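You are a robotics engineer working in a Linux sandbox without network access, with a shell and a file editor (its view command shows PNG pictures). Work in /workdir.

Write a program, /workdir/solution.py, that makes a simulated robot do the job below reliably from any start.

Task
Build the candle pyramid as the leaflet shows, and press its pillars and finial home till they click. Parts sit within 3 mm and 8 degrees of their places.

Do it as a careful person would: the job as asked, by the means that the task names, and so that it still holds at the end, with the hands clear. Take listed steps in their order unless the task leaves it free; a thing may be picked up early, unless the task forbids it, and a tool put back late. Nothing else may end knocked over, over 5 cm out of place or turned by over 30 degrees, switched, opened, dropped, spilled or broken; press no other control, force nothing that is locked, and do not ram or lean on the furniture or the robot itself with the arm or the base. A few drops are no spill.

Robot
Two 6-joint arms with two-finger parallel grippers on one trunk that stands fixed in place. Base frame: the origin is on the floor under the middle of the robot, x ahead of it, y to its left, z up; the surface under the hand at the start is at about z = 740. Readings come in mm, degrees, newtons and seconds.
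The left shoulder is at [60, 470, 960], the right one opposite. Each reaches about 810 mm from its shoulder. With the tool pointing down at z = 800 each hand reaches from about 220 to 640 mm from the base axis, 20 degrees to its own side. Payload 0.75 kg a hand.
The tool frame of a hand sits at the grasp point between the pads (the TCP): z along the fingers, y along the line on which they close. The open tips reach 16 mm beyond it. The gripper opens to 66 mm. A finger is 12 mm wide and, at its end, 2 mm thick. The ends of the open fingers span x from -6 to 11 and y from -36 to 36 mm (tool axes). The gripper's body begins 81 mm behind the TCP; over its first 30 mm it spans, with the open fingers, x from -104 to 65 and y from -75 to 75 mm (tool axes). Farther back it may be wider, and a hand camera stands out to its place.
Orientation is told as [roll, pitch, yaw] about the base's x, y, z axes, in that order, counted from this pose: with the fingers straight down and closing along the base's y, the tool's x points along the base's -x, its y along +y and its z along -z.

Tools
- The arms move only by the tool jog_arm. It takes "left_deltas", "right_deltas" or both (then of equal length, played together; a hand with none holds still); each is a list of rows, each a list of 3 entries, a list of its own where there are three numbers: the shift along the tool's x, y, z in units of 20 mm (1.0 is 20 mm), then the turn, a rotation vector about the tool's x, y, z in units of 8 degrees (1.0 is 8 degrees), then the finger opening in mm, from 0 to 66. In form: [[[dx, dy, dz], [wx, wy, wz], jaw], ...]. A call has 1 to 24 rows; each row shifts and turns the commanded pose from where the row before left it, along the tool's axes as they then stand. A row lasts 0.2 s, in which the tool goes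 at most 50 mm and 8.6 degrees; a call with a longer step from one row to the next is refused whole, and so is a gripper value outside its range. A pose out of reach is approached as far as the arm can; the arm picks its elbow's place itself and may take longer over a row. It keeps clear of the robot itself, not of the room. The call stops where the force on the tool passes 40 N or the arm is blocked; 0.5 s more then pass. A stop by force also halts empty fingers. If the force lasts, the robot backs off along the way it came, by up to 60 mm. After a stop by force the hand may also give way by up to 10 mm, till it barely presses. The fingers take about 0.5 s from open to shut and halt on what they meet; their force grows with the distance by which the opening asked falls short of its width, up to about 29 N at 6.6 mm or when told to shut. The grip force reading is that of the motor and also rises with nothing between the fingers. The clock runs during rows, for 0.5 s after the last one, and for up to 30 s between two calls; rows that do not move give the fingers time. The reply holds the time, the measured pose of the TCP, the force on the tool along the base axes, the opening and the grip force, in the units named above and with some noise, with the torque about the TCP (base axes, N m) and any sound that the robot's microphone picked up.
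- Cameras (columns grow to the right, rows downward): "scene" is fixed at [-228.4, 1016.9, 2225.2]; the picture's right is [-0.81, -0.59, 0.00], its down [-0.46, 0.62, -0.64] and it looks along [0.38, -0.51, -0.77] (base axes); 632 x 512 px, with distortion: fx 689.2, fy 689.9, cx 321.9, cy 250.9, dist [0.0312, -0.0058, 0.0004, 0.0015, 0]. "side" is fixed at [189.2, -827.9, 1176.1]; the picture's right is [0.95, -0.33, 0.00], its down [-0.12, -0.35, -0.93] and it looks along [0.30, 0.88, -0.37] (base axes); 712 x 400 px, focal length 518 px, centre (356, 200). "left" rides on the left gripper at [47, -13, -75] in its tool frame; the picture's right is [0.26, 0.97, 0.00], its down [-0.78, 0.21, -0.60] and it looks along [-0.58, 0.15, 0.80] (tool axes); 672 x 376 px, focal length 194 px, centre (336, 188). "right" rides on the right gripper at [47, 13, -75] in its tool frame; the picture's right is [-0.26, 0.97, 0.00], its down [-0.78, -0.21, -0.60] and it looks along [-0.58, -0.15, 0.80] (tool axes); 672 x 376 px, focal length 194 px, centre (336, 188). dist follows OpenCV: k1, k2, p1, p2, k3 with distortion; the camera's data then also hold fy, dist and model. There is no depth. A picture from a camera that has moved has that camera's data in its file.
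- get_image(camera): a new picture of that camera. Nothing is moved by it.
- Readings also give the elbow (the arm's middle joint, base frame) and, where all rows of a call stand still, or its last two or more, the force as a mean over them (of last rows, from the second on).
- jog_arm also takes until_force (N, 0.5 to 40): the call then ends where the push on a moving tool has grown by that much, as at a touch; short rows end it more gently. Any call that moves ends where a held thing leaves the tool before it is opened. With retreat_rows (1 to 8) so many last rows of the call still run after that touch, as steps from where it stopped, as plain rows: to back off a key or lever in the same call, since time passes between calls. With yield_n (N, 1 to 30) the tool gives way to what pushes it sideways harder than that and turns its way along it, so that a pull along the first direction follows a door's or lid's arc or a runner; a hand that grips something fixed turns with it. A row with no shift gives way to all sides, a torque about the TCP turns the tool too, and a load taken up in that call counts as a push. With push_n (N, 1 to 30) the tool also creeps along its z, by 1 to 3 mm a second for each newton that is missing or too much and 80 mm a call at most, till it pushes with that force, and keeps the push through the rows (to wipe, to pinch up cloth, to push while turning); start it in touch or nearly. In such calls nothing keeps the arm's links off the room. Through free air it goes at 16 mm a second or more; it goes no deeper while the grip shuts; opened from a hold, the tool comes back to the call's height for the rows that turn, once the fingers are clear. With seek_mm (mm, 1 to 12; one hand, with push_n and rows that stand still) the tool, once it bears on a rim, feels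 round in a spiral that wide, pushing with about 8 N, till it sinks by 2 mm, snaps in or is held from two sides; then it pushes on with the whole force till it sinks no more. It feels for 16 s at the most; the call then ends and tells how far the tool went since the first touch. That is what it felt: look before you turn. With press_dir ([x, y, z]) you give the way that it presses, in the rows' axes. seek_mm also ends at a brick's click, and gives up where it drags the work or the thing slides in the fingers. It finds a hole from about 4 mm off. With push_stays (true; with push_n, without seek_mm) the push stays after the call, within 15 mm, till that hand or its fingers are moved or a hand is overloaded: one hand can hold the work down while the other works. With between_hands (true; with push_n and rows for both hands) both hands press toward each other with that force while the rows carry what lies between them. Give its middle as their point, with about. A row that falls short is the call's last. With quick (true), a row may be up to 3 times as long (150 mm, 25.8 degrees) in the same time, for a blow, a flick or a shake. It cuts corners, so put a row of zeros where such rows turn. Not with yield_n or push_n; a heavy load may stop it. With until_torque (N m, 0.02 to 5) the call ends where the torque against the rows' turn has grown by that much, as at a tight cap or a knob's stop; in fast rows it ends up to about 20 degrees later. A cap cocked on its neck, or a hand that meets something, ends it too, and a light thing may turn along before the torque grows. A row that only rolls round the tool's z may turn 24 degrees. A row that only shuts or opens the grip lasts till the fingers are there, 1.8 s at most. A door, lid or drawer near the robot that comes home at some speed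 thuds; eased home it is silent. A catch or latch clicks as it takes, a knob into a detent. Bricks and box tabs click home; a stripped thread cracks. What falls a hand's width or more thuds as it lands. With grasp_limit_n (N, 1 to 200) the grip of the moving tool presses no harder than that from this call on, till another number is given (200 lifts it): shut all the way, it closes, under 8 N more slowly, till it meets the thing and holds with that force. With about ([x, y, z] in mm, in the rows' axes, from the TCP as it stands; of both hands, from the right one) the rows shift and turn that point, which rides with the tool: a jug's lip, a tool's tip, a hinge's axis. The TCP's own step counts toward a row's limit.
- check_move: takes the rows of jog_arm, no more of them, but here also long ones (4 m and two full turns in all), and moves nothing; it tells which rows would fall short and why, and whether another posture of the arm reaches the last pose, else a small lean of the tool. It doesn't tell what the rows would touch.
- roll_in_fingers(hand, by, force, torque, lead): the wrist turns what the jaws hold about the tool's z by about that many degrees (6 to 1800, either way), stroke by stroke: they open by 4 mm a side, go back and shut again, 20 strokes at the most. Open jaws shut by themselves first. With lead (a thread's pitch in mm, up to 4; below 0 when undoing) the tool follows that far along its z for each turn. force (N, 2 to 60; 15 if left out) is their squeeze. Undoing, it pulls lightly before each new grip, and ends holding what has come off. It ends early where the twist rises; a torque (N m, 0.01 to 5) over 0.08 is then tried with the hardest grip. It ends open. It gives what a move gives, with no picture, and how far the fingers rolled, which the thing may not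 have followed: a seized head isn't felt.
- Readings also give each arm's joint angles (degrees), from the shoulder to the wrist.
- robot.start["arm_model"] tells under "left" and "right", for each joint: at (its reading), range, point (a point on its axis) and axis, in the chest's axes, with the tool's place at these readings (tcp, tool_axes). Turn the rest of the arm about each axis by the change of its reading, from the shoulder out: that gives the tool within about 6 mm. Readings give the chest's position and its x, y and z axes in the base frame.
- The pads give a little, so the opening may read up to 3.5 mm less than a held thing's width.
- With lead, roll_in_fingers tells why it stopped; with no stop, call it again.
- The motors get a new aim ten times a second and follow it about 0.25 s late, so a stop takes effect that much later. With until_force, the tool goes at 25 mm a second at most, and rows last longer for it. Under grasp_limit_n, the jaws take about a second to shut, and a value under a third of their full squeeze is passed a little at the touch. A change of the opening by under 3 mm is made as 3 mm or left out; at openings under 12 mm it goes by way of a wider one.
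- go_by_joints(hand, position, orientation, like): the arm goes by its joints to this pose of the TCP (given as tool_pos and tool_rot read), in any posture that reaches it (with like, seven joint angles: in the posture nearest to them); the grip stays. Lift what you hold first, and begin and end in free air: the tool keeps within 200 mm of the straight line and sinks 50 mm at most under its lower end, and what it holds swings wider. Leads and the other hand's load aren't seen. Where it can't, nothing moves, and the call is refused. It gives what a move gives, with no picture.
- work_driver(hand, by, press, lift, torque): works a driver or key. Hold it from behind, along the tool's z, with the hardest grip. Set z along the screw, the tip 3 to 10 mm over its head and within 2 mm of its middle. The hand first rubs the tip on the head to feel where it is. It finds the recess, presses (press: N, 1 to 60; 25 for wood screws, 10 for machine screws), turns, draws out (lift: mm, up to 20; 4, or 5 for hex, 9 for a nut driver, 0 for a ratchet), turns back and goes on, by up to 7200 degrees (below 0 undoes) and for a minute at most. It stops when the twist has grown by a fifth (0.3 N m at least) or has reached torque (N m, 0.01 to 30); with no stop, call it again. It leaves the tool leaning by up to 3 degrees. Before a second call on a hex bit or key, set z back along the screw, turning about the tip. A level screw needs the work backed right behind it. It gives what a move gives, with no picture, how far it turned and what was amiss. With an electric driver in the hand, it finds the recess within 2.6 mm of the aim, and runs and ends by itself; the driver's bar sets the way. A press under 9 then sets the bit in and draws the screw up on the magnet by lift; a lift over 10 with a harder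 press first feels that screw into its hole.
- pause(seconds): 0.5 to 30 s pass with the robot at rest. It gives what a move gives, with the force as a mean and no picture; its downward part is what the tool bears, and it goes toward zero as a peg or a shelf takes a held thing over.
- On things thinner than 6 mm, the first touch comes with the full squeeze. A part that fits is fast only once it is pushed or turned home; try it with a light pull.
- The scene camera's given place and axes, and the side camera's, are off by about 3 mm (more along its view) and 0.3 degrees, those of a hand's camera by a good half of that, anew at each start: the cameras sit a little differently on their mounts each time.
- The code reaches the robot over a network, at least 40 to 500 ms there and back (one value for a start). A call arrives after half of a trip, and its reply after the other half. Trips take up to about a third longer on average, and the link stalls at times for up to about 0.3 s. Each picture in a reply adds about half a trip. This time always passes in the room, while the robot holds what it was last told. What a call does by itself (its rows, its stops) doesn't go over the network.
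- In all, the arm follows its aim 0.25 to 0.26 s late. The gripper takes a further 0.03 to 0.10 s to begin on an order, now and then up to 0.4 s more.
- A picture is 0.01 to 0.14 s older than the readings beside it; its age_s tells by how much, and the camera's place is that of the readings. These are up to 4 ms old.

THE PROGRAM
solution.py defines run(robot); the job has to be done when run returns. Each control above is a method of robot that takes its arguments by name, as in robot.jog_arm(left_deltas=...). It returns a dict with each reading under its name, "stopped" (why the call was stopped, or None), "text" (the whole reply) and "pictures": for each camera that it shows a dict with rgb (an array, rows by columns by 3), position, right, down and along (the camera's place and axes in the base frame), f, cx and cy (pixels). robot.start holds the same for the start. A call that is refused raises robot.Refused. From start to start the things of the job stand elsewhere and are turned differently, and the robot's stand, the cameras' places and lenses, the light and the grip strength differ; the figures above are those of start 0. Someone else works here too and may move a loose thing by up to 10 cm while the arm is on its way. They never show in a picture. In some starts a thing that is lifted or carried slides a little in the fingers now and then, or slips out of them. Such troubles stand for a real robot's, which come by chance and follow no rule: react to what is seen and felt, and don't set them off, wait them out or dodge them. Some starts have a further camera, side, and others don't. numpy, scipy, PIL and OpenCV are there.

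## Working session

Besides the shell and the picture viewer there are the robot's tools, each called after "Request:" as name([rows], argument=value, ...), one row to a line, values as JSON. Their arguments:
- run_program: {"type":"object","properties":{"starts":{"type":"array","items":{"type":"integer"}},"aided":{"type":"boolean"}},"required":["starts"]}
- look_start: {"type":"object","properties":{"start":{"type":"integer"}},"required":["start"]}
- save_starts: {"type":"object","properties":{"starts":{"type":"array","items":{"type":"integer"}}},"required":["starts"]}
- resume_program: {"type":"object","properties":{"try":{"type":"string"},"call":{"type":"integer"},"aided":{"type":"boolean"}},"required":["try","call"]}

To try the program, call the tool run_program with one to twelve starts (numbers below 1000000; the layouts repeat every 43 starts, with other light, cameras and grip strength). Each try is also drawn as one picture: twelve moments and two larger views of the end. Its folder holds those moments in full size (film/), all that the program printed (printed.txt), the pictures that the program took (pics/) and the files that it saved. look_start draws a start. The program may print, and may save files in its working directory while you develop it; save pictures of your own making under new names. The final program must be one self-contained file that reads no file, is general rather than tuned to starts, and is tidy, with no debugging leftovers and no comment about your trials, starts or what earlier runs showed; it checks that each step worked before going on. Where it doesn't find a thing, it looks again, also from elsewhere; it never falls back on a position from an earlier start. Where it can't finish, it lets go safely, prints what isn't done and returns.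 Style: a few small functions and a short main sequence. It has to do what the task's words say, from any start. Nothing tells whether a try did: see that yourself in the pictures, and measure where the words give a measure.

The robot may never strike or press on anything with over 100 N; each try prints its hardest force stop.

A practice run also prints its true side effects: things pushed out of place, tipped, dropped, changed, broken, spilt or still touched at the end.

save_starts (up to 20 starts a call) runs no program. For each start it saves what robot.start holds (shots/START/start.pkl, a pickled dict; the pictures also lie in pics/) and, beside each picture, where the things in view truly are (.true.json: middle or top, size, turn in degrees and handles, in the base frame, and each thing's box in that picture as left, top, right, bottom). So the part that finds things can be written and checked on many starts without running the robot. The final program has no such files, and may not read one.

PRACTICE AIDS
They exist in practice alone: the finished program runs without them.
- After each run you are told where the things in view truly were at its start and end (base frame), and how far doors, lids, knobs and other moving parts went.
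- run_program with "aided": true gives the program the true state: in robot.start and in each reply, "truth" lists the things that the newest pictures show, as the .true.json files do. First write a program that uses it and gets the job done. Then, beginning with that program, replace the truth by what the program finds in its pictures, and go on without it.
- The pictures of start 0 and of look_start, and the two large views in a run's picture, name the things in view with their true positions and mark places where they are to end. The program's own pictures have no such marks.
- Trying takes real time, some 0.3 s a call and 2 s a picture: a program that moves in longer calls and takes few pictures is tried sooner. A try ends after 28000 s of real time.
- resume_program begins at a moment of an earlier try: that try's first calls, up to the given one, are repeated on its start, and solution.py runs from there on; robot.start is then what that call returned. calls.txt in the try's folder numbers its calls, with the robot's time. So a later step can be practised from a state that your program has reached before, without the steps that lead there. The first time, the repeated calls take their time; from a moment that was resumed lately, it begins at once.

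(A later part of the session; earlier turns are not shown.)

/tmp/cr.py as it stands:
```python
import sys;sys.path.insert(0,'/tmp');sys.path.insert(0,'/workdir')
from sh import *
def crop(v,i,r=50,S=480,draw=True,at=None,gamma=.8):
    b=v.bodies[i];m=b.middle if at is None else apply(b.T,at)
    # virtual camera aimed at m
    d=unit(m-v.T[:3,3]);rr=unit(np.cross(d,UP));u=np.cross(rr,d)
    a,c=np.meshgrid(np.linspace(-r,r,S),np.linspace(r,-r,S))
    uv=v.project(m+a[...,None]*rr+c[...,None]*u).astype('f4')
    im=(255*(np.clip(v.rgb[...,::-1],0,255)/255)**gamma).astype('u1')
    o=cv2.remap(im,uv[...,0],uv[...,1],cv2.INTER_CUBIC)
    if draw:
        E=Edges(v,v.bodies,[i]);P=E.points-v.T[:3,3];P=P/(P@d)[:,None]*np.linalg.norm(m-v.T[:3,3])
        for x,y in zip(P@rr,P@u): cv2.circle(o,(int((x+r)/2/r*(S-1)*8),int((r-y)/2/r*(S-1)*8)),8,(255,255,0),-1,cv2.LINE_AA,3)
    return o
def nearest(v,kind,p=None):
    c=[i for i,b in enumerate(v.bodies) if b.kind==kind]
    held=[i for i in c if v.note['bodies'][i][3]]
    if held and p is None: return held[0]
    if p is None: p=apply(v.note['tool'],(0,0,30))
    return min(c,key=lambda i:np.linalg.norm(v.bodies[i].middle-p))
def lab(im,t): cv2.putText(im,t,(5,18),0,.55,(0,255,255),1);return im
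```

View /workdir/runs/018_start326/film.png

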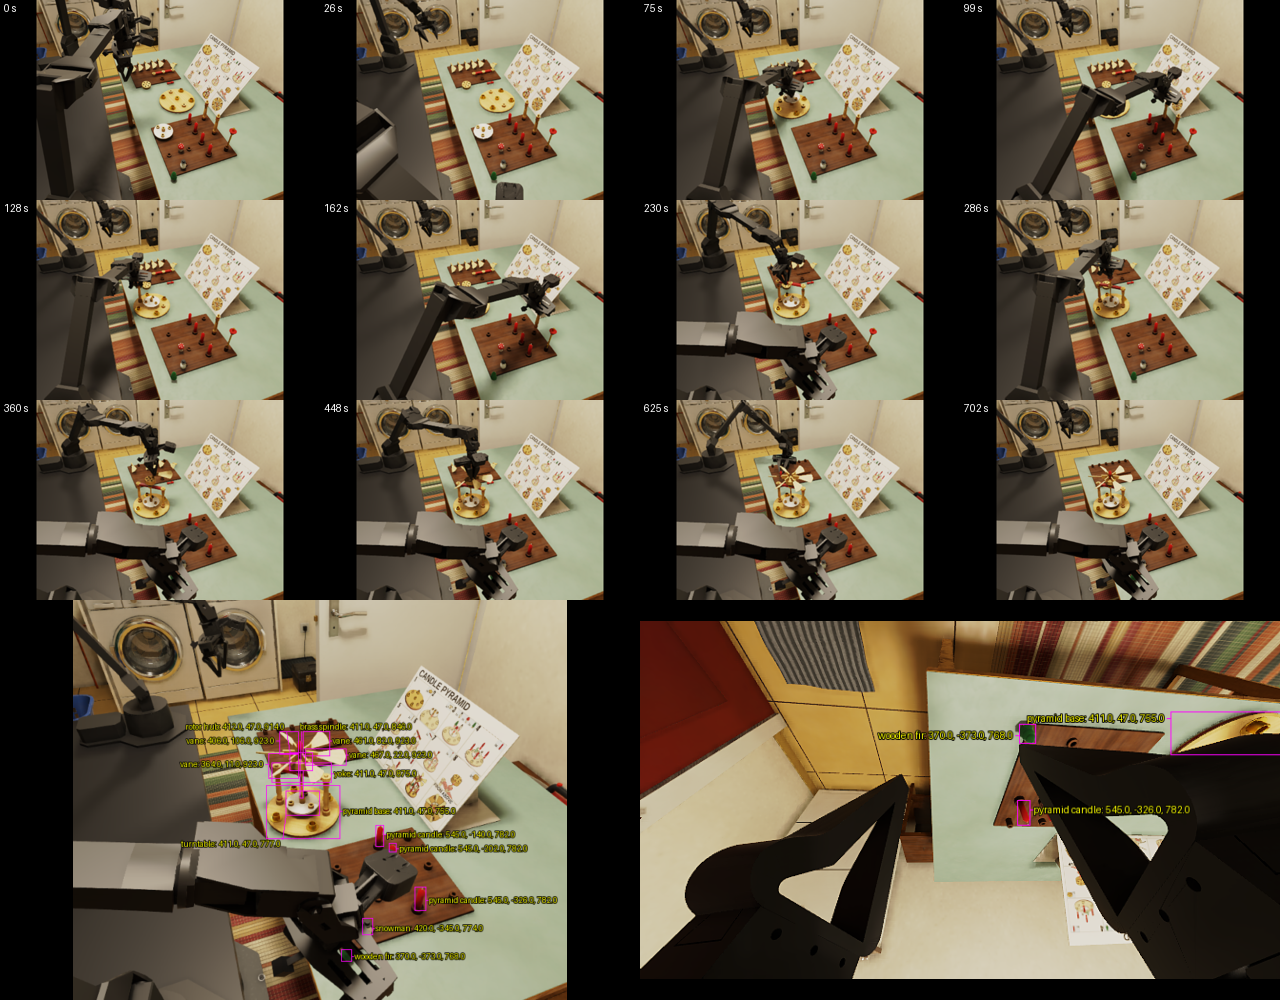

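```bash
cd /tmp; W=200 ./lg 018 18 190 211; echo; W=200 ./lg 018 35 126 138;  echo; W=200 ./lg 018 305 410 427; echo;  W=200 ./lg 018 330 352 366; cat sh.py v2.py
```

```text
191 close [-0.65 -1.26 1.27 0.2 0.08 0.29]
192 width 27.8 29
194 moved? vane 179.0 0.33 -> 0.31 [-3.6 1.24 2.47 -4.37 -8.05 0.13]
194 held (161, 0.32) [-1.7 -0. -0.83 -1.5 -0.24 2.62] 27.8 None
194 onward right 0.03 (1.6, array([66. , -4.65, 7.21]), array([-0.21, 0.76, 0.62]), 17.752217705628354)
194 meeting 0.93 [268. -147. 916.] (array([-87., 51., 48., 54., 72., -47.]), array([0.78, -0.17, -0.61])) (array([34., 22., 97., 57., 82., 119.]), array([-0.58, 0.58, -0.57]))
196 held (158, 0.51) [0.04 -0.06 0.19 -0.09 0.34 0.24] 27.8 None
198 doubted ('vane', 40, 0.1) ('vane', 145, 0.24)
198 near vane (145, 0.24) [-19.44 16.45 -18.35 -0.06 0.58 0.16]
198 moved? vane 163.0 0.24 -> 0.58 YES [-3.71 1.13 -0.42 -3.34 -13.04 0.6]
200 doubted ('vane', 69, 0.2) ('vane', 153, 0.19)
200 near vane (153, 0.18) [-5.16 6.16 -11.54 -0.13 0.05 0.15]
200 moved? vane 165.0 0.19 -> 0.55 YES [-1.92 -0.37 -1.95 -0.2 -12.28 -5.76]
202 close [0.11 0.01 -1.02 -0.14 -0.07 0.12]
203 width 1.0 1.6
206 given (179, 0.65)
207 doubted ('vane', 22, 0.13)
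207 held (70, 0.43) [-0.88 -0.88 -0.8 -0.18 0.39 1.11] 1.0 None
207 onward left 5.21 (5, array([10., 0., 12.]), array([0.17, 0. , -0.98]), 25.0)
207 meeting 1.6 [280. 219. 947.] (array([80., 46., 55., -63., 49., -28.]), array([0.77, 0.47, -0.44])) (array([-17., 20., 111., -57., 96., 82.]), array([-0.66, -0.66, -0.34]))
211 doubted ('vane', 70, 0.26)
211 moved? vane 71.0 0.26 -> 0.26 [1.9 -1.38 0.9 0.31 4. 1.1]
211 moved? vane 71.0 0.26 -> 0.26 [1.9 -1.38 0.9 0.31 4. 1.1]
211 moved? vane 71.0 0.26 -> 0.29 [13.78 0.6 29.51 -1.61 28.27 0.16]
211 moved? vane 66.0 0.26 -> 0.34 [0.05 -0.71 -22.74 2.65 -14.71 0.91]
211 moved? vane 66.0 0.26 -> 0.28 [30.44 -0.48 39.62 -2.07 46.65 1.71]
211 moved? vane 67.0 0.26 -> 0.3 [5.21 -1.57 -46.42 2.44 -34.67 1.78]
211 moved? vane 63.0 0.26 -> 0.12 [-0.09 -4.09 5.42 18.56 0.13 0.45]
211 moved? vane 79.0 0.26 -> 0.05 [0.29 1.83 0.39 -20.33 1.84 1.92]
211 moved? vane 53.0 0.26 -> 0.0 [-2.31 6.82 3.66 0.12 0.08 -0.04]
211 moved? vane 55.0 0.26 -> 0.0 [5.35 6.87 24.78 -0.08 19.97 -0.04]
211 moved? vane 55.0 0.26 -> 0.0 [-2.04 6.86 -19.12 0.08 -20.13 -0.05]
211 moved? vane 45.0 0.26 -> 0.0 [24.04 6.88 45.6 -0.14 44.92 -0.]
211 moved? vane 58.0 0.26 -> 0.03 [9.16 8.3 -45.33 -1.96 -42.7 -1.9]
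211 moved? vane 63.0 0.26 -> 0.03 [-1.71 3.15 6.97 21.33 1.42 -1.09]
211 moved? vane 77.0 0.26 -> 0.08 [-2.29 11.67 0.69 -19.17 -1.47 -1.2]
211 moved? vane 56.0 0.26 -> 0.0 [-4.64 13.62 7.01 -0. -0.02 -0.01]
211 moved? vane 39.0 0.26 -> 0.0 [2.99 13.67 28.42 0.01 20.02 -0.04]
211 moved? vane 56.0 0.26 -> 0.0 [-4.49 13.59 -15.53 -0.04 -19.97 0.01]
211 moved? vane 32.0 0.26 -> 0.0 [21.86 13.57 49.21 0.04 45. 0.02]
211 moved? vane 56.0 0.26 -> 0.0 [6.47 13.61 -41.36 -0.05 -44.9 -0.01]
211 moved? vane 70.0 0.26 -> 0.0 [-4.6 9.35 9.35 19.93 -0.06 0.03]
211 moved? vane 63.0 0.26 -> 0.02 [-4.84 16.83 2.99 -20.11 -0.3 -0.04]
211 TROUBLE vane 6 it slipped out of the fingers

127 near vane (127, 0.32) [22.73 -7.8 -9.23 0.3 -0.4 -1.74]
127 moved? vane 115.0 0.32 -> 0.61 YES [-2.5 -0.11 -1.74 -0.18 1. -0.71]
128 astray [-2.1 0.22 0.13 -0.07 -0.14 0.04]
129 astray [-1.62 -0.13 0.1 -0.07 -0.01 0.03]
130 close [2.12 -7.34 8.8 0.31 1.03 0.84]
131 width 0.0 1.6
132 >> None heard: thud
134 doubted ('vane', 220, 0.12)
134 moved? vane 210.0 0.12 -> 0.13 [4.74 9.19 6.96 -1.78 4.31 -6.59]
134 given (220, 0.11)
135 doubted ('vane', 113, 0.2)
135 moved? vane 72.0 0.31 -> 0.3 [8.15 -0.91 8.48 1.45 10.01 -0.98]
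135 held (79, 0.31) [0.41 0.5 0.64 0.1 1.11 -2.26] 0.0 None
135 onward left 2.58 (5, array([10., 0., 12.]), array([0.17, 0. , -0.98]), 25.0)
135 meeting 1.39 [290. 168. 939.] (array([87., 38., 71., -74., 58., -20.]), array([0.84, 0.38, -0.39])) (array([-31., 24., 95., -45., 94., 99.]), array([-0.71, -0.41, -0.57]))
137 astray [2.79 -0.38 -0.26 -0.12 -0.07 0.42]
138 doubted ('vane', 79, 0.01)
138 moved? vane 74.0 0.01 -> 0.01 [-3.61 -1.64 -3.67 1.59 -3.36 0.06]
138 moved? vane 74.0 0.01 -> 0.01 [-3.61 -1.64 -3.67 1.59 -3.36 0.06]
138 moved? vane 92.0 0.01 -> 0.04 [17.2 -4.16 9.83 3.38 16.92 0.98]
138 moved? vane 65.0 0.01 -> 0.02 [-16.91 0.03 -17.88 -0.34 -20.29 0.29]
138 moved? vane 194.0 0.01 -> 0.15 [70.51 2.15 14.49 -1.07 59.2 -3.19]
138 moved? vane 49.0 0.01 -> 0.01 [-26.84 0.13 -46.47 0.12 -44.95 -0.27]
138 moved? vane 76.0 0.01 -> 0.01 [-0.63 -19.45 0.16 19.93 -0.35 -0.01]
138 moved? vane 71.0 0.01 -> 0.05 [-13.25 16.21 -18.09 -18.14 -12.88 -1.92]
138 moved? vane 66.0 0.01 -> 0.08 [-4.21 5.76 3.04 0.5 -0.52 0.2]
138 moved? vane 73.0 0.01 -> 0.07 [9.63 4.45 11.38 1.39 13.56 0.64]
138 moved? vane 59.0 0.01 -> 0.09 [-19.8 7.13 -14.04 -0.57 -19.52 -0.22]
138 moved? vane 171.0 0.01 -> 0.14 [64.42 6.41 15.77 -0.83 57.88 2.52]
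138 moved? vane 45.0 0.01 -> 0.14 [-30.23 7.16 -41.85 -0.8 -44.4 -0.09]
138 moved? vane 72.0 0.01 -> 0.06 [-6.58 -12.77 2.05 19.34 -3.75 0.98]
138 moved? vane 62.0 0.01 -> 0.05 [-13.64 23.22 -7.24 -18.73 -7.11 -0.69]
138 moved? vane 68.0 0.01 -> 0.12 [-2.44 9.59 11.47 1.02 5.19 2.49]
138 moved? vane 69.0 0.01 -> 0.06 [1.66 14.9 11.06 -1.38 10.28 -0.62]
138 moved? vane 37.0 0.01 -> 0.08 [-25.16 12.83 -12.04 0.03 -21.11 -0.13]
138 moved? vane 114.0 0.01 -> 0.06 [44. 9.72 22.66 1.54 45.33 2.15]
138 moved? vane 28.0 0.01 -> 0.1 [-35.05 12.85 -42.36 -0.44 -46.32 0.06]
138 moved? vane 58.0 0.01 -> 0.08 [-13.42 -6.61 2.93 18.97 -2.84 1.79]
138 moved? vane 62.0 0.01 -> 0.12 [-16.59 26.85 -4.32 -16.79 -8.38 -0.14]
138 TROUBLE vane 4 it slipped out of the fingers

412 astray [-0.85 0.64 -0.03 -0.12 -0.46 -1.51]
412 close [1.29 0.13 4.84 -0.64 0.11 -1.19]
413 width 18.1 19
415 held (232, 0.67) [0.71 0.51 -0.34 -0.75 1.23 0.24] 18.1 None
415 onward right 0.23 (1.6, array([66. , -4.65, 7.21]), array([-0.41, 0.71, 0.58]), 17.923657935201412)
415 meeting 0.88 [306. -44. 943.] (array([-51., 41., 55., -39., 77., -131.]), array([-0.39, -0.45, -0.81])) (array([63., 1., 116., -29., 39., -4.]), array([0.5 , 0.29, -0.82]))
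416 astray [-0.66 -3.24 3.38 1.06 -1.32 0.76]
417 held (231, 0.53) [-0.06 0.02 0.04 -0.05 -0.13 0.02] 18.1 None
418 astray [0.58 0. 0.24 -1.58 -0.38 1.24]
419 near vane (128, 0.43) [15.02 11.85 -28.98 0.41 -1.41 -0.19]
421 near vane (147, 0.36) [8.68 5.93 -12.61 0.15 -0.36 -0.09]
421 moved? vane 148.0 0.37 -> 0.4 [-0.42 0.08 -0.11 0.32 -0.14 -0.1]
422 close [-1.29 -0.23 -0.54 0.48 0.07 0.14]
423 width 1.1 1.6
426 given (216, 0.50)
427 doubted ('vane', 73, 0.1)
427 moved? vane 76.0 0.1 -> 0.22 [1.29 2. 0.28 -0.1 1.57 -1.65]
427 moved? vane 76.0 0.1 -> 0.22 [1.29 2. 0.28 -0.1 1.57 -1.65]
427 moved? vane 80.0 0.1 -> 0.19 [5.46 1.87 9.44 -0.45 11.13 -1.31]
427 moved? vane 70.0 0.1 -> 0.21 [-2.06 1.5 -23.15 0.76 -20.13 -1.44]
427 moved? vane 104.0 0.1 -> 0.13 [46.21 0.11 43.71 -0.94 54.64 0.83]
427 moved? vane 71.0 0.1 -> 0.15 [2.06 0.44 -46.34 0.37 -39.76 -0.52]
427 moved? vane 68.0 0.1 -> 0.16 [-1.66 -12.52 -5.05 19.08 -3.98 4.63]
427 moved? vane 78.0 0.1 -> 0.1 [1.26 3.07 1.63 -14.04 1.81 1.01]
427 moved? vane 70.0 0.1 -> 0.07 [2.39 2.36 6.67 1.72 0.22 0.48]
427 moved? vane 75.0 0.1 -> 0.08 [14.34 1.86 26.51 1.88 20.07 0.87]
427 moved? vane 64.0 0.1 -> 0.09 [-1.86 2.74 -15.58 1.9 -19.25 0.25]
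427 moved? vane 92.0 0.1 -> 0.1 [41.55 1.33 46.8 2.98 47.46 -0.3]
427 moved? vane 59.0 0.1 -> 0.09 [3.12 0.59 -44.53 2.64 -46.38 4.09]
427 moved? vane 79.0 0.1 -> 0.09 [2.15 -10.45 8.11 25.72 3.4 1.06]
427 moved? vane 91.0 0.1 -> 0.1 [5.98 10.3 9.62 -15.2 3.08 -1.01]
427 moved? vane 83.0 0.1 -> 0.05 [4.26 7.54 12.73 -0.13 -0.54 0.19]
427 moved? vane 93.0 0.1 -> 0.04 [17.91 7.56 33.89 1.01 20.74 -0.79]
427 moved? vane 79.0 0.1 -> 0.05 [0.27 7.23 -9.69 0.48 -19.83 0.14]
427 moved? vane 75.0 0.1 -> 0.08 [42.48 6.41 51.9 0.6 46.98 0.73]
427 moved? vane 74.0 0.1 -> 0.05 [6.23 5.76 -38.32 0.05 -45.13 1.85]
427 moved? vane 88.0 0.1 -> 0.06 [1.14 0.06 11.73 16.03 -4.28 2.64]
427 moved? vane 99.0 0.1 -> 0.02 [7.6 14.16 14.07 -18.26 3.13 0.62]
427 TROUBLE vane 6 it slipped out of the fingers

352 width 17.8 19
354 held (238, 0.52) [0.38 0.1 -0.62 -0.54 2.25 0.2] 17.8 None
354 onward right 0.63 (1.6, array([66. , -4.65, 7.21]), array([-0.74, 0.52, 0.42]), 22.0866291282004)
354 meeting 0.87 [303. -50. 920.] (array([-55., 34., 70., -33., 60., -125.]), array([-0.14, -0.51, -0.85])) (array([61., -1., 118., -21., 32., -26.]), array([0.41, 0.41, -0.82]))
356 doubted ('vane', 238, 0.19) ('vane', 24, 0.07)
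356 moved? vane 236.0 0.19 -> 0.29 [0.18 0.19 -1.13 0.49 -3.32 -0.57]
356 moved? vane 236.0 0.19 -> 0.29 [0.18 0.19 -1.13 0.49 -3.32 -0.57]
356 moved? vane 238.0 0.19 -> 0.27 [-0.09 0.16 -0.8 0.47 -0.92 -0.8]
356 moved? vane 235.0 0.19 -> 0.26 [0.76 0.2 -1.86 0.19 -5.26 -0.36]
356 moved? vane 237.0 0.19 -> 0.04 [6.75 -0.07 13.15 2.35 49.54 -0.37]
356 moved? vane 229.0 0.19 -> 0.09 [1.74 -0.27 -4.65 -0.27 -29.25 2.15]
356 moved? vane 276.0 0.19 -> 0.08 [0.14 -1.07 -0.75 14.95 9.55 2.94]
356 moved? vane 240.0 0.19 -> 0.1 [1.32 0.13 -3.51 -17.98 -8.39 -8.44]
356 moved? vane 231.0 0.19 -> 0.28 [0.51 0.14 -1.74 -2.12 0.35 -1.48]
356 moved? vane 240.0 0.19 -> 0.21 [-1.37 0.52 1.06 0.14 5.26 -2.57]
356 moved? vane 224.0 0.19 -> 0.13 [0.06 0.26 -1.3 -1.63 -13.84 -0.72]
356 moved? vane 227.0 0.19 -> 0.04 [3.08 0.12 20.61 -1.86 51.8 -1.55]
356 moved? vane 222.0 0.19 -> 0.09 [1.28 -0.27 -4.02 -1.35 -30.13 1.59]
356 moved? vane 250.0 0.19 -> 0.16 [-1.55 -0.19 2.74 20.99 -5.9 0.19]
356 moved? vane 241.0 0.19 -> 0.09 [0.4 0. -2.31 -18.89 -9.46 -8.75]
356 moved? vane 229.0 0.19 -> 0.05 [-2.42 0.81 2.6 -1.65 -10.19 -3.85]
356 moved? vane 245.0 0.19 -> 0.2 [-7.21 1.43 7.88 -3.44 12.84 -4.19]
356 moved? vane 225.0 0.19 -> 0.1 [-2.36 0.96 1.68 -3.29 -18.18 -1.4]
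356 moved? vane 300.0 0.19 -> 0.05 [-13.49 -2.3 15.65 -5.52 36.4 2.6]
356 moved? vane 206.0 0.19 -> 0.07 [-7.24 -1.65 7.14 0.28 -36.37 1.04]
356 moved? vane 240.0 0.19 -> 0.12 [-14.27 -2.95 16.34 21.84 -3.33 2.96]
356 moved? vane 246.0 0.19 -> 0.08 [-1.31 0.09 0.39 -19.91 -9.56 -9.09]
356 held (238, 0.18) [0. 0. -0. -0. -0. 0.] 17.8 None
358 near vane (106, 0.42) [12.03 12.69 -31.21 2.23 0.14 -0.37]
360 near vane (107, 0.32) [6.41 8.9 -11.83 0.37 -0.11 0.]
360 moved? vane 103.0 0.32 -> 0.35 [-2.65 -0.29 -1.74 0.32 -1.05 -0.1]
361 close [-1.32 0.91 -0.4 -0.17 -0.19 -0.15]
362 width 1.1 1.6
365 doubted ('vane', 210, 0.14) ('vane', 39, 0.2)
365 moved? vane 220.0 0.14 -> 0.23 [-5.31 -7.64 -7.63 15.93 -9.23 -6.35]
365 given (210, 0.14)
366 doubted ('vane', 80, 0.21)
366 moved? vane 95.0 0.21 -> 0.25 [14.84 5.84 15.78 -2.68 15.28 -4.34]
366 moved? vane 95.0 0.21 -> 0.25 [14.84 5.84 15.78 -2.68 15.28 -4.34]
366 moved? vane 110.0 0.21 -> 0.19 [27.06 3.3 18.34 -0.68 26.64 -4.2]
366 moved? vane 80.0 0.21 -> 0.25 [-8.1 1.44 -9.08 -0.06 -11.48 -1.71]
366 moved? vane 106.0 0.21 -> 0.18 [38.26 -0.5 18.93 2.7 36.95 -4.79]
366 moved? vane 67.0 0.21 -> 0.22 [-18.03 2.91 -45.94 0.07 -46.1 -3.01]
366 moved? vane 56.0 0.21 -> 0.14 [-8.9 -10.91 -1.73 20.58 -5.61 -6.43]
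366 moved? vane 80.0 0.21 -> 0.19 [6.44 13.85 1.14 -14.43 7.03 -2.4]
366 moved? vane 99.0 0.21 -> 0.15 [14.66 8. 15.72 6.3 8.95 -13.07]
366 moved? vane 94.0 0.21 -> 0.16 [30.96 0.55 23.45 11.19 24.57 -13.38]
366 moved? vane 76.0 0.21 -> 0.15 [-6.39 13.78 -7. 2.47 -16.54 -12.37]
366 moved? vane 95.0 0.21 -> 0.21 [43.34 -6.5 26.76 12.53 38.12 -7.38]
366 moved? vane 56.0 0.21 -> 0.2 [-20.08 13.27 -41.51 -2.58 -46.78 -7.02]
366 moved? vane 46.0 0.21 -> 0.27 [-18.61 -5.61 8.67 13.15 -8.93 -0.58]
366 moved? vane 82.0 0.21 -> 0.12 [-8.39 9.83 -2.28 -11.25 -9.59 0.92]
366 moved? vane 62.0 0.21 -> 0.22 [3.08 6.07 14.97 3.34 -1.69 -1.66]
366 moved? vane 103.0 0.21 -> 0.23 [24.74 6.35 27.61 3. 19.94 -2.05]
366 moved? vane 81.0 0.21 -> 0.21 [-11.92 9.21 -7.46 1.75 -23.39 -2.49]
366 moved? vane 113.0 0.21 -> 0.2 [40.16 1.58 33.84 5.45 35.57 0.51]
366 moved? vane 53.0 0.21 -> 0.23 [-15.44 8.55 -32.71 2.53 -45.99 -2.21]
366 moved? vane 85.0 0.21 -> 0.11 [-4.18 -4.24 11.24 17.95 -6.12 -2.64]
366 moved? vane 76.0 0.21 -> 0.09 [-5.44 18.93 7.16 -8.55 -10.13 -8.84]
366 TROUBLE vane 6 it slipped out of the fingers
import sys;sys.path.insert(0,'/workdir')
from vt import *
from rec import records
import pickle,time,lib
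@functools.cache
def looks(run):
    out={};pic=None
    for r in records(run):
        if r['name']=='get_image': pic=list(r['reply']['pictures'].values())[0]
        if r['name']=='note' and r['what']=='look':
            v=View(pic,r['gain']);v.T=r['T'];v.note=r;v.bodies=[Body(k,T) for k,T,_,_ in r['bodies']];v.sc=[s for _,_,s,_ in r['bodies']];out[r['n']]=v
    return out
def draw(v,k=2,box=None,gamma=.7,label=''):
    want=[i for i,s in enumerate(v.sc) if s is not None];E=Edges(v,v.bodies,want)
    tr=soft_match(*E.evidence(v),np.zeros(len(E.uv)),.8)[1]
    im=overlay(v,E,k,box,np.clip(tr*1.5,0,1),gamma);cv2.putText(im,label,(5,20),0,.7,(0,255,255),2);return im
def show(items,k=1.6,box=(40,376,100,572),n=2,name='a'):
    cv2.imwrite(f'/workdir/v/{name}.png',grid([draw(looks(run)[c],k,box,label=f'{run[-7:]} {c}') for run,c in items],n))
if __name__=='__main__':
    run=sys.argv[1];show([(f'{run}_start{s}',c) for s,c in eval(sys.argv[2])],*eval(sys.argv[3]) if len(sys.argv)>3 else ())
from cr import *
def crop2(v,idx,m,r,S,draw):
    d=unit(m-v.T[:3,3]);rr=unit(np.cross(d,UP));u=np.cross(rr,d)
    a,c=np.meshgrid(np.linspace(-r,r,S),np.linspace(r,-r,S))
    uv=v.project(m+a[...,None]*rr+c[...,None]*u).astype('f4')
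    im=(255*(np.clip(v.rgb[...,::-1],0,255)/255)**.9).astype('u1')
    o=cv2.remap(im,uv[...,0],uv[...,1],cv2.INTER_CUBIC)
    for i,col in zip(idx if draw else [],((255,255,0),(255,0,255))):
        E=Edges(v,v.bodies,[i]);P=E.points-v.T[:3,3];P=P/(P@d)[:,None]*np.linalg.norm(m-v.T[:3,3])
        for x,y in zip(P@rr,P@u): cv2.circle(o,(int((x+r)/2/r*(S-1)*8),int((r-y)/2/r*(S-1)*8)),10,col,-1,cv2.LINE_AA,3)
    return o
def sheet(run,items,kind,target,r=25,S=390,n=4,at=(0,0,3),name='a',both=True):
    ims=[]
    for s,c in items:
        v=looks(f'{run}_start{s}')[c];i=nearest(v,kind);m=apply(v.bodies[i].T,at);j=nearest(v,target,m)
        for d in ((False,True) if both else (True,)): ims.append(lab(crop2(v,[i,j],m,r,S,d),f'{s} {c} {v.note["side"]} {v.sc[i] and round(v.sc[i][1],2)} d{np.linalg.norm(m-v.T[:3,3]):.0f}'))
    cv2.imwrite(f'/workdir/v/{name}.png',grid(ims,n))
if __name__=='__main__':
    sheet(sys.argv[1],eval(sys.argv[2]),sys.argv[3],sys.argv[4],**eval('dict(%s)'%(sys.argv[5] if len(sys.argv)>5 else '')))
```

```bash
cd /tmp; export OMP_NUM_THREADS=1 OPENBLAS_NUM_THREADS=1; python3 sh.py 018 "[(18,207),(18,211),(305,421),(305,427),(330,356),(330,365)]" "(1.3,(20,376,90,582),2)"; W=150 ./lg 018 35 120 127 "moved"; W=150 ./lg 018 330 392 406 "moved"
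```

```text
120 held (258, 0.47) [-0.88 0.11 2.18 0.76 -1.85 0.6] 18.0 None
120 onward right 0.72 (1.6, array([66. , -4.65, 7.21]), array([-0.74, 0.52, 0.42]), 14.046706159496747)
120 meeting 0.52 [352. 29. 920.] (array([-47., 32., 71., -29., 70., -74.]), array([-0.26, -0.42, -0.87])) (array([81., 38., 69., -55., 85., 19.]), arr
122 held (253, 0.48) [-0.15 0.16 0.38 -0.3 -0.09 0.19] 18.0 None
125 near vane (112, 0.49) [30.51 -6.82 -11.79 3.68 3.27 -0.6]
127 near vane (127, 0.32) [22.73 -7.8 -9.23 0.3 -0.4 -1.74]
127 moved? vane 115.0 0.32 -> 0.61 YES [-2.5 -0.11 -1.74 -0.18 1. -0.71]
392 held (226, 0.46) [-0.02 0.31 -0.25 -0.29 1.18 0.85] 18.1 None
392 onward left 0.96 (1.6, array([66. , -4.65, 7.21]), array([-0.74, 0.52, 0.42]), 12.046640112155671)
392 meeting 0.43 [350. -143. 920.] (array([37., 9., 108., 31., 57., 62.]), array([-0.11, 0.48, -0.87])) (array([-64., 34., 65., -12., 48., -44.]), arr
394 doubted ('vane', 226, 0.12)
394 moved? vane 221.0 0.12 -> 0.24 [-0.67 -0.41 1.92 -2.31 0.36 2.69]
394 moved? vane 221.0 0.12 -> 0.24 [-0.67 -0.41 1.92 -2.31 0.36 2.69]
394 moved? vane 222.0 0.12 -> 0.17 [0.19 -0.15 0.34 -4.24 7.01 3.66]
394 moved? vane 231.0 0.12 -> 0.21 [-1.37 -0.67 3.3 -0.5 -3.36 2.5]
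394 moved? vane 271.0 0.12 -> 0.05 [6.2 -0.38 11.69 -1.6 44.34 2.47]
394 moved? vane 219.0 0.12 -> 0.18 [1.65 0.44 -1.79 1.34 -29.26 -1.79]
394 moved? vane 237.0 0.12 -> 0.09 [-1.92 -2.57 6.73 17.76 -3.41 4.26]
394 moved? vane 230.0 0.12 -> 0.38 YES [-0.03 0.46 -1.21 -16.84 -0.13 -1.13]
394 held (230, 0.37) [-0.13 -0.78 0.27 -16.87 -0.15 -1.14] 17.8 None
396 near vane (128, 0.53) [7.68 -14.09 -28.35 -0.66 2.2 0.09]
398 near vane (141, 0.47) [-0.57 -8.11 -15.42 0.18 -0.04 -0.39]
401 close [2.17 -2.05 0.57 0.02 0.01 0.25]
402 width 1.1 1.6
405 given (222, 0.52)
406 doubted ('vane', 77, 0.26)
406 moved? vane 79.0 0.26 -> 0.32 [-3.51 -1.56 -6.05 1.14 -3.8 0.49]
406 moved? vane 79.0 0.26 -> 0.32 [-3.51 -1.56 -6.05 1.14 -3.8 0.49]
406 moved? vane 89.0 0.26 -> 0.12 [26.95 3.61 14.45 -1.11 24.53 -3.62]
406 moved? vane 75.0 0.26 -> 0.35 [-11.01 -2.93 -14.58 1.35 -14.23 1.79]
406 moved? vane 110.0 0.26 -> 0.2 [38.99 1.96 14.49 -0.95 34.94 -1.96]
406 moved? vane 62.0 0.26 -> 0.28 [-20.32 -5.88 -35.36 2.03 -35.17 4.27]
406 moved? vane 99.0 0.26 -> 0.08 [3.17 -16.83 3.48 16.38 2.7 1.41]
406 moved? vane 73.0 0.26 -> 0.19 [-6.31 17.02 -11.51 -18.02 -8.86 -3.32]
406 moved? vane 82.0 0.26 -> 0.29 [-4.31 0.1 3.64 2.01 -4.8 -0.23]
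406 moved? vane 115.0 0.26 -> 0.07 [26.22 1.59 19.15 -0.23 22.57 1.53]
406 moved? vane 74.0 0.26 -> 0.29 [-11.26 -1.27 -4.81 2.32 -15.69 1.25]
406 moved? vane 110.0 0.26 -> 0.07 [36.03 3.01 22.88 -1.24 32.8 1.12]
406 moved? vane 65.0 0.26 -> 0.31 [-20.31 -3.35 -27.44 3.31 -37.26 3.05]
406 moved? vane 93.0 0.26 -> 0.03 [-1.24 -14.49 5.03 18.27 -3.28 0.53]
406 moved? vane 70.0 0.26 -> 0.28 [-10.56 16.82 -4.81 -17.59 -13.47 -2.02]
406 moved? vane 116.0 0.26 -> 0.07 [14.59 10.26 18.76 -4.81 7.06 0.03]
406 moved? vane 124.0 0.26 -> 0.08 [25.16 12.24 22.79 -4.81 18.25 -2.97]
406 moved? vane 79.0 0.26 -> 0.21 [-11.26 -0.63 2.32 3.15 -17.92 1.7]
406 moved? vane 117.0 0.26 -> 0.03 [55.32 5.35 32.35 -0.24 44.26 -1.13]
406 moved? vane 65.0 0.26 -> 0.26 [-20.64 -0.63 -27.71 4.63 -42.71 1.25]
406 moved? vane 66.0 0.26 -> 0.12 [-19.52 -4.46 -2.58 12.65 -20.77 1.35]
406 moved? vane 81.0 0.26 -> 0.15 [-2.35 16.78 10.12 -15.81 -5.65 -0.86]
406 TROUBLE vane 6 it slipped out of the fingers
```

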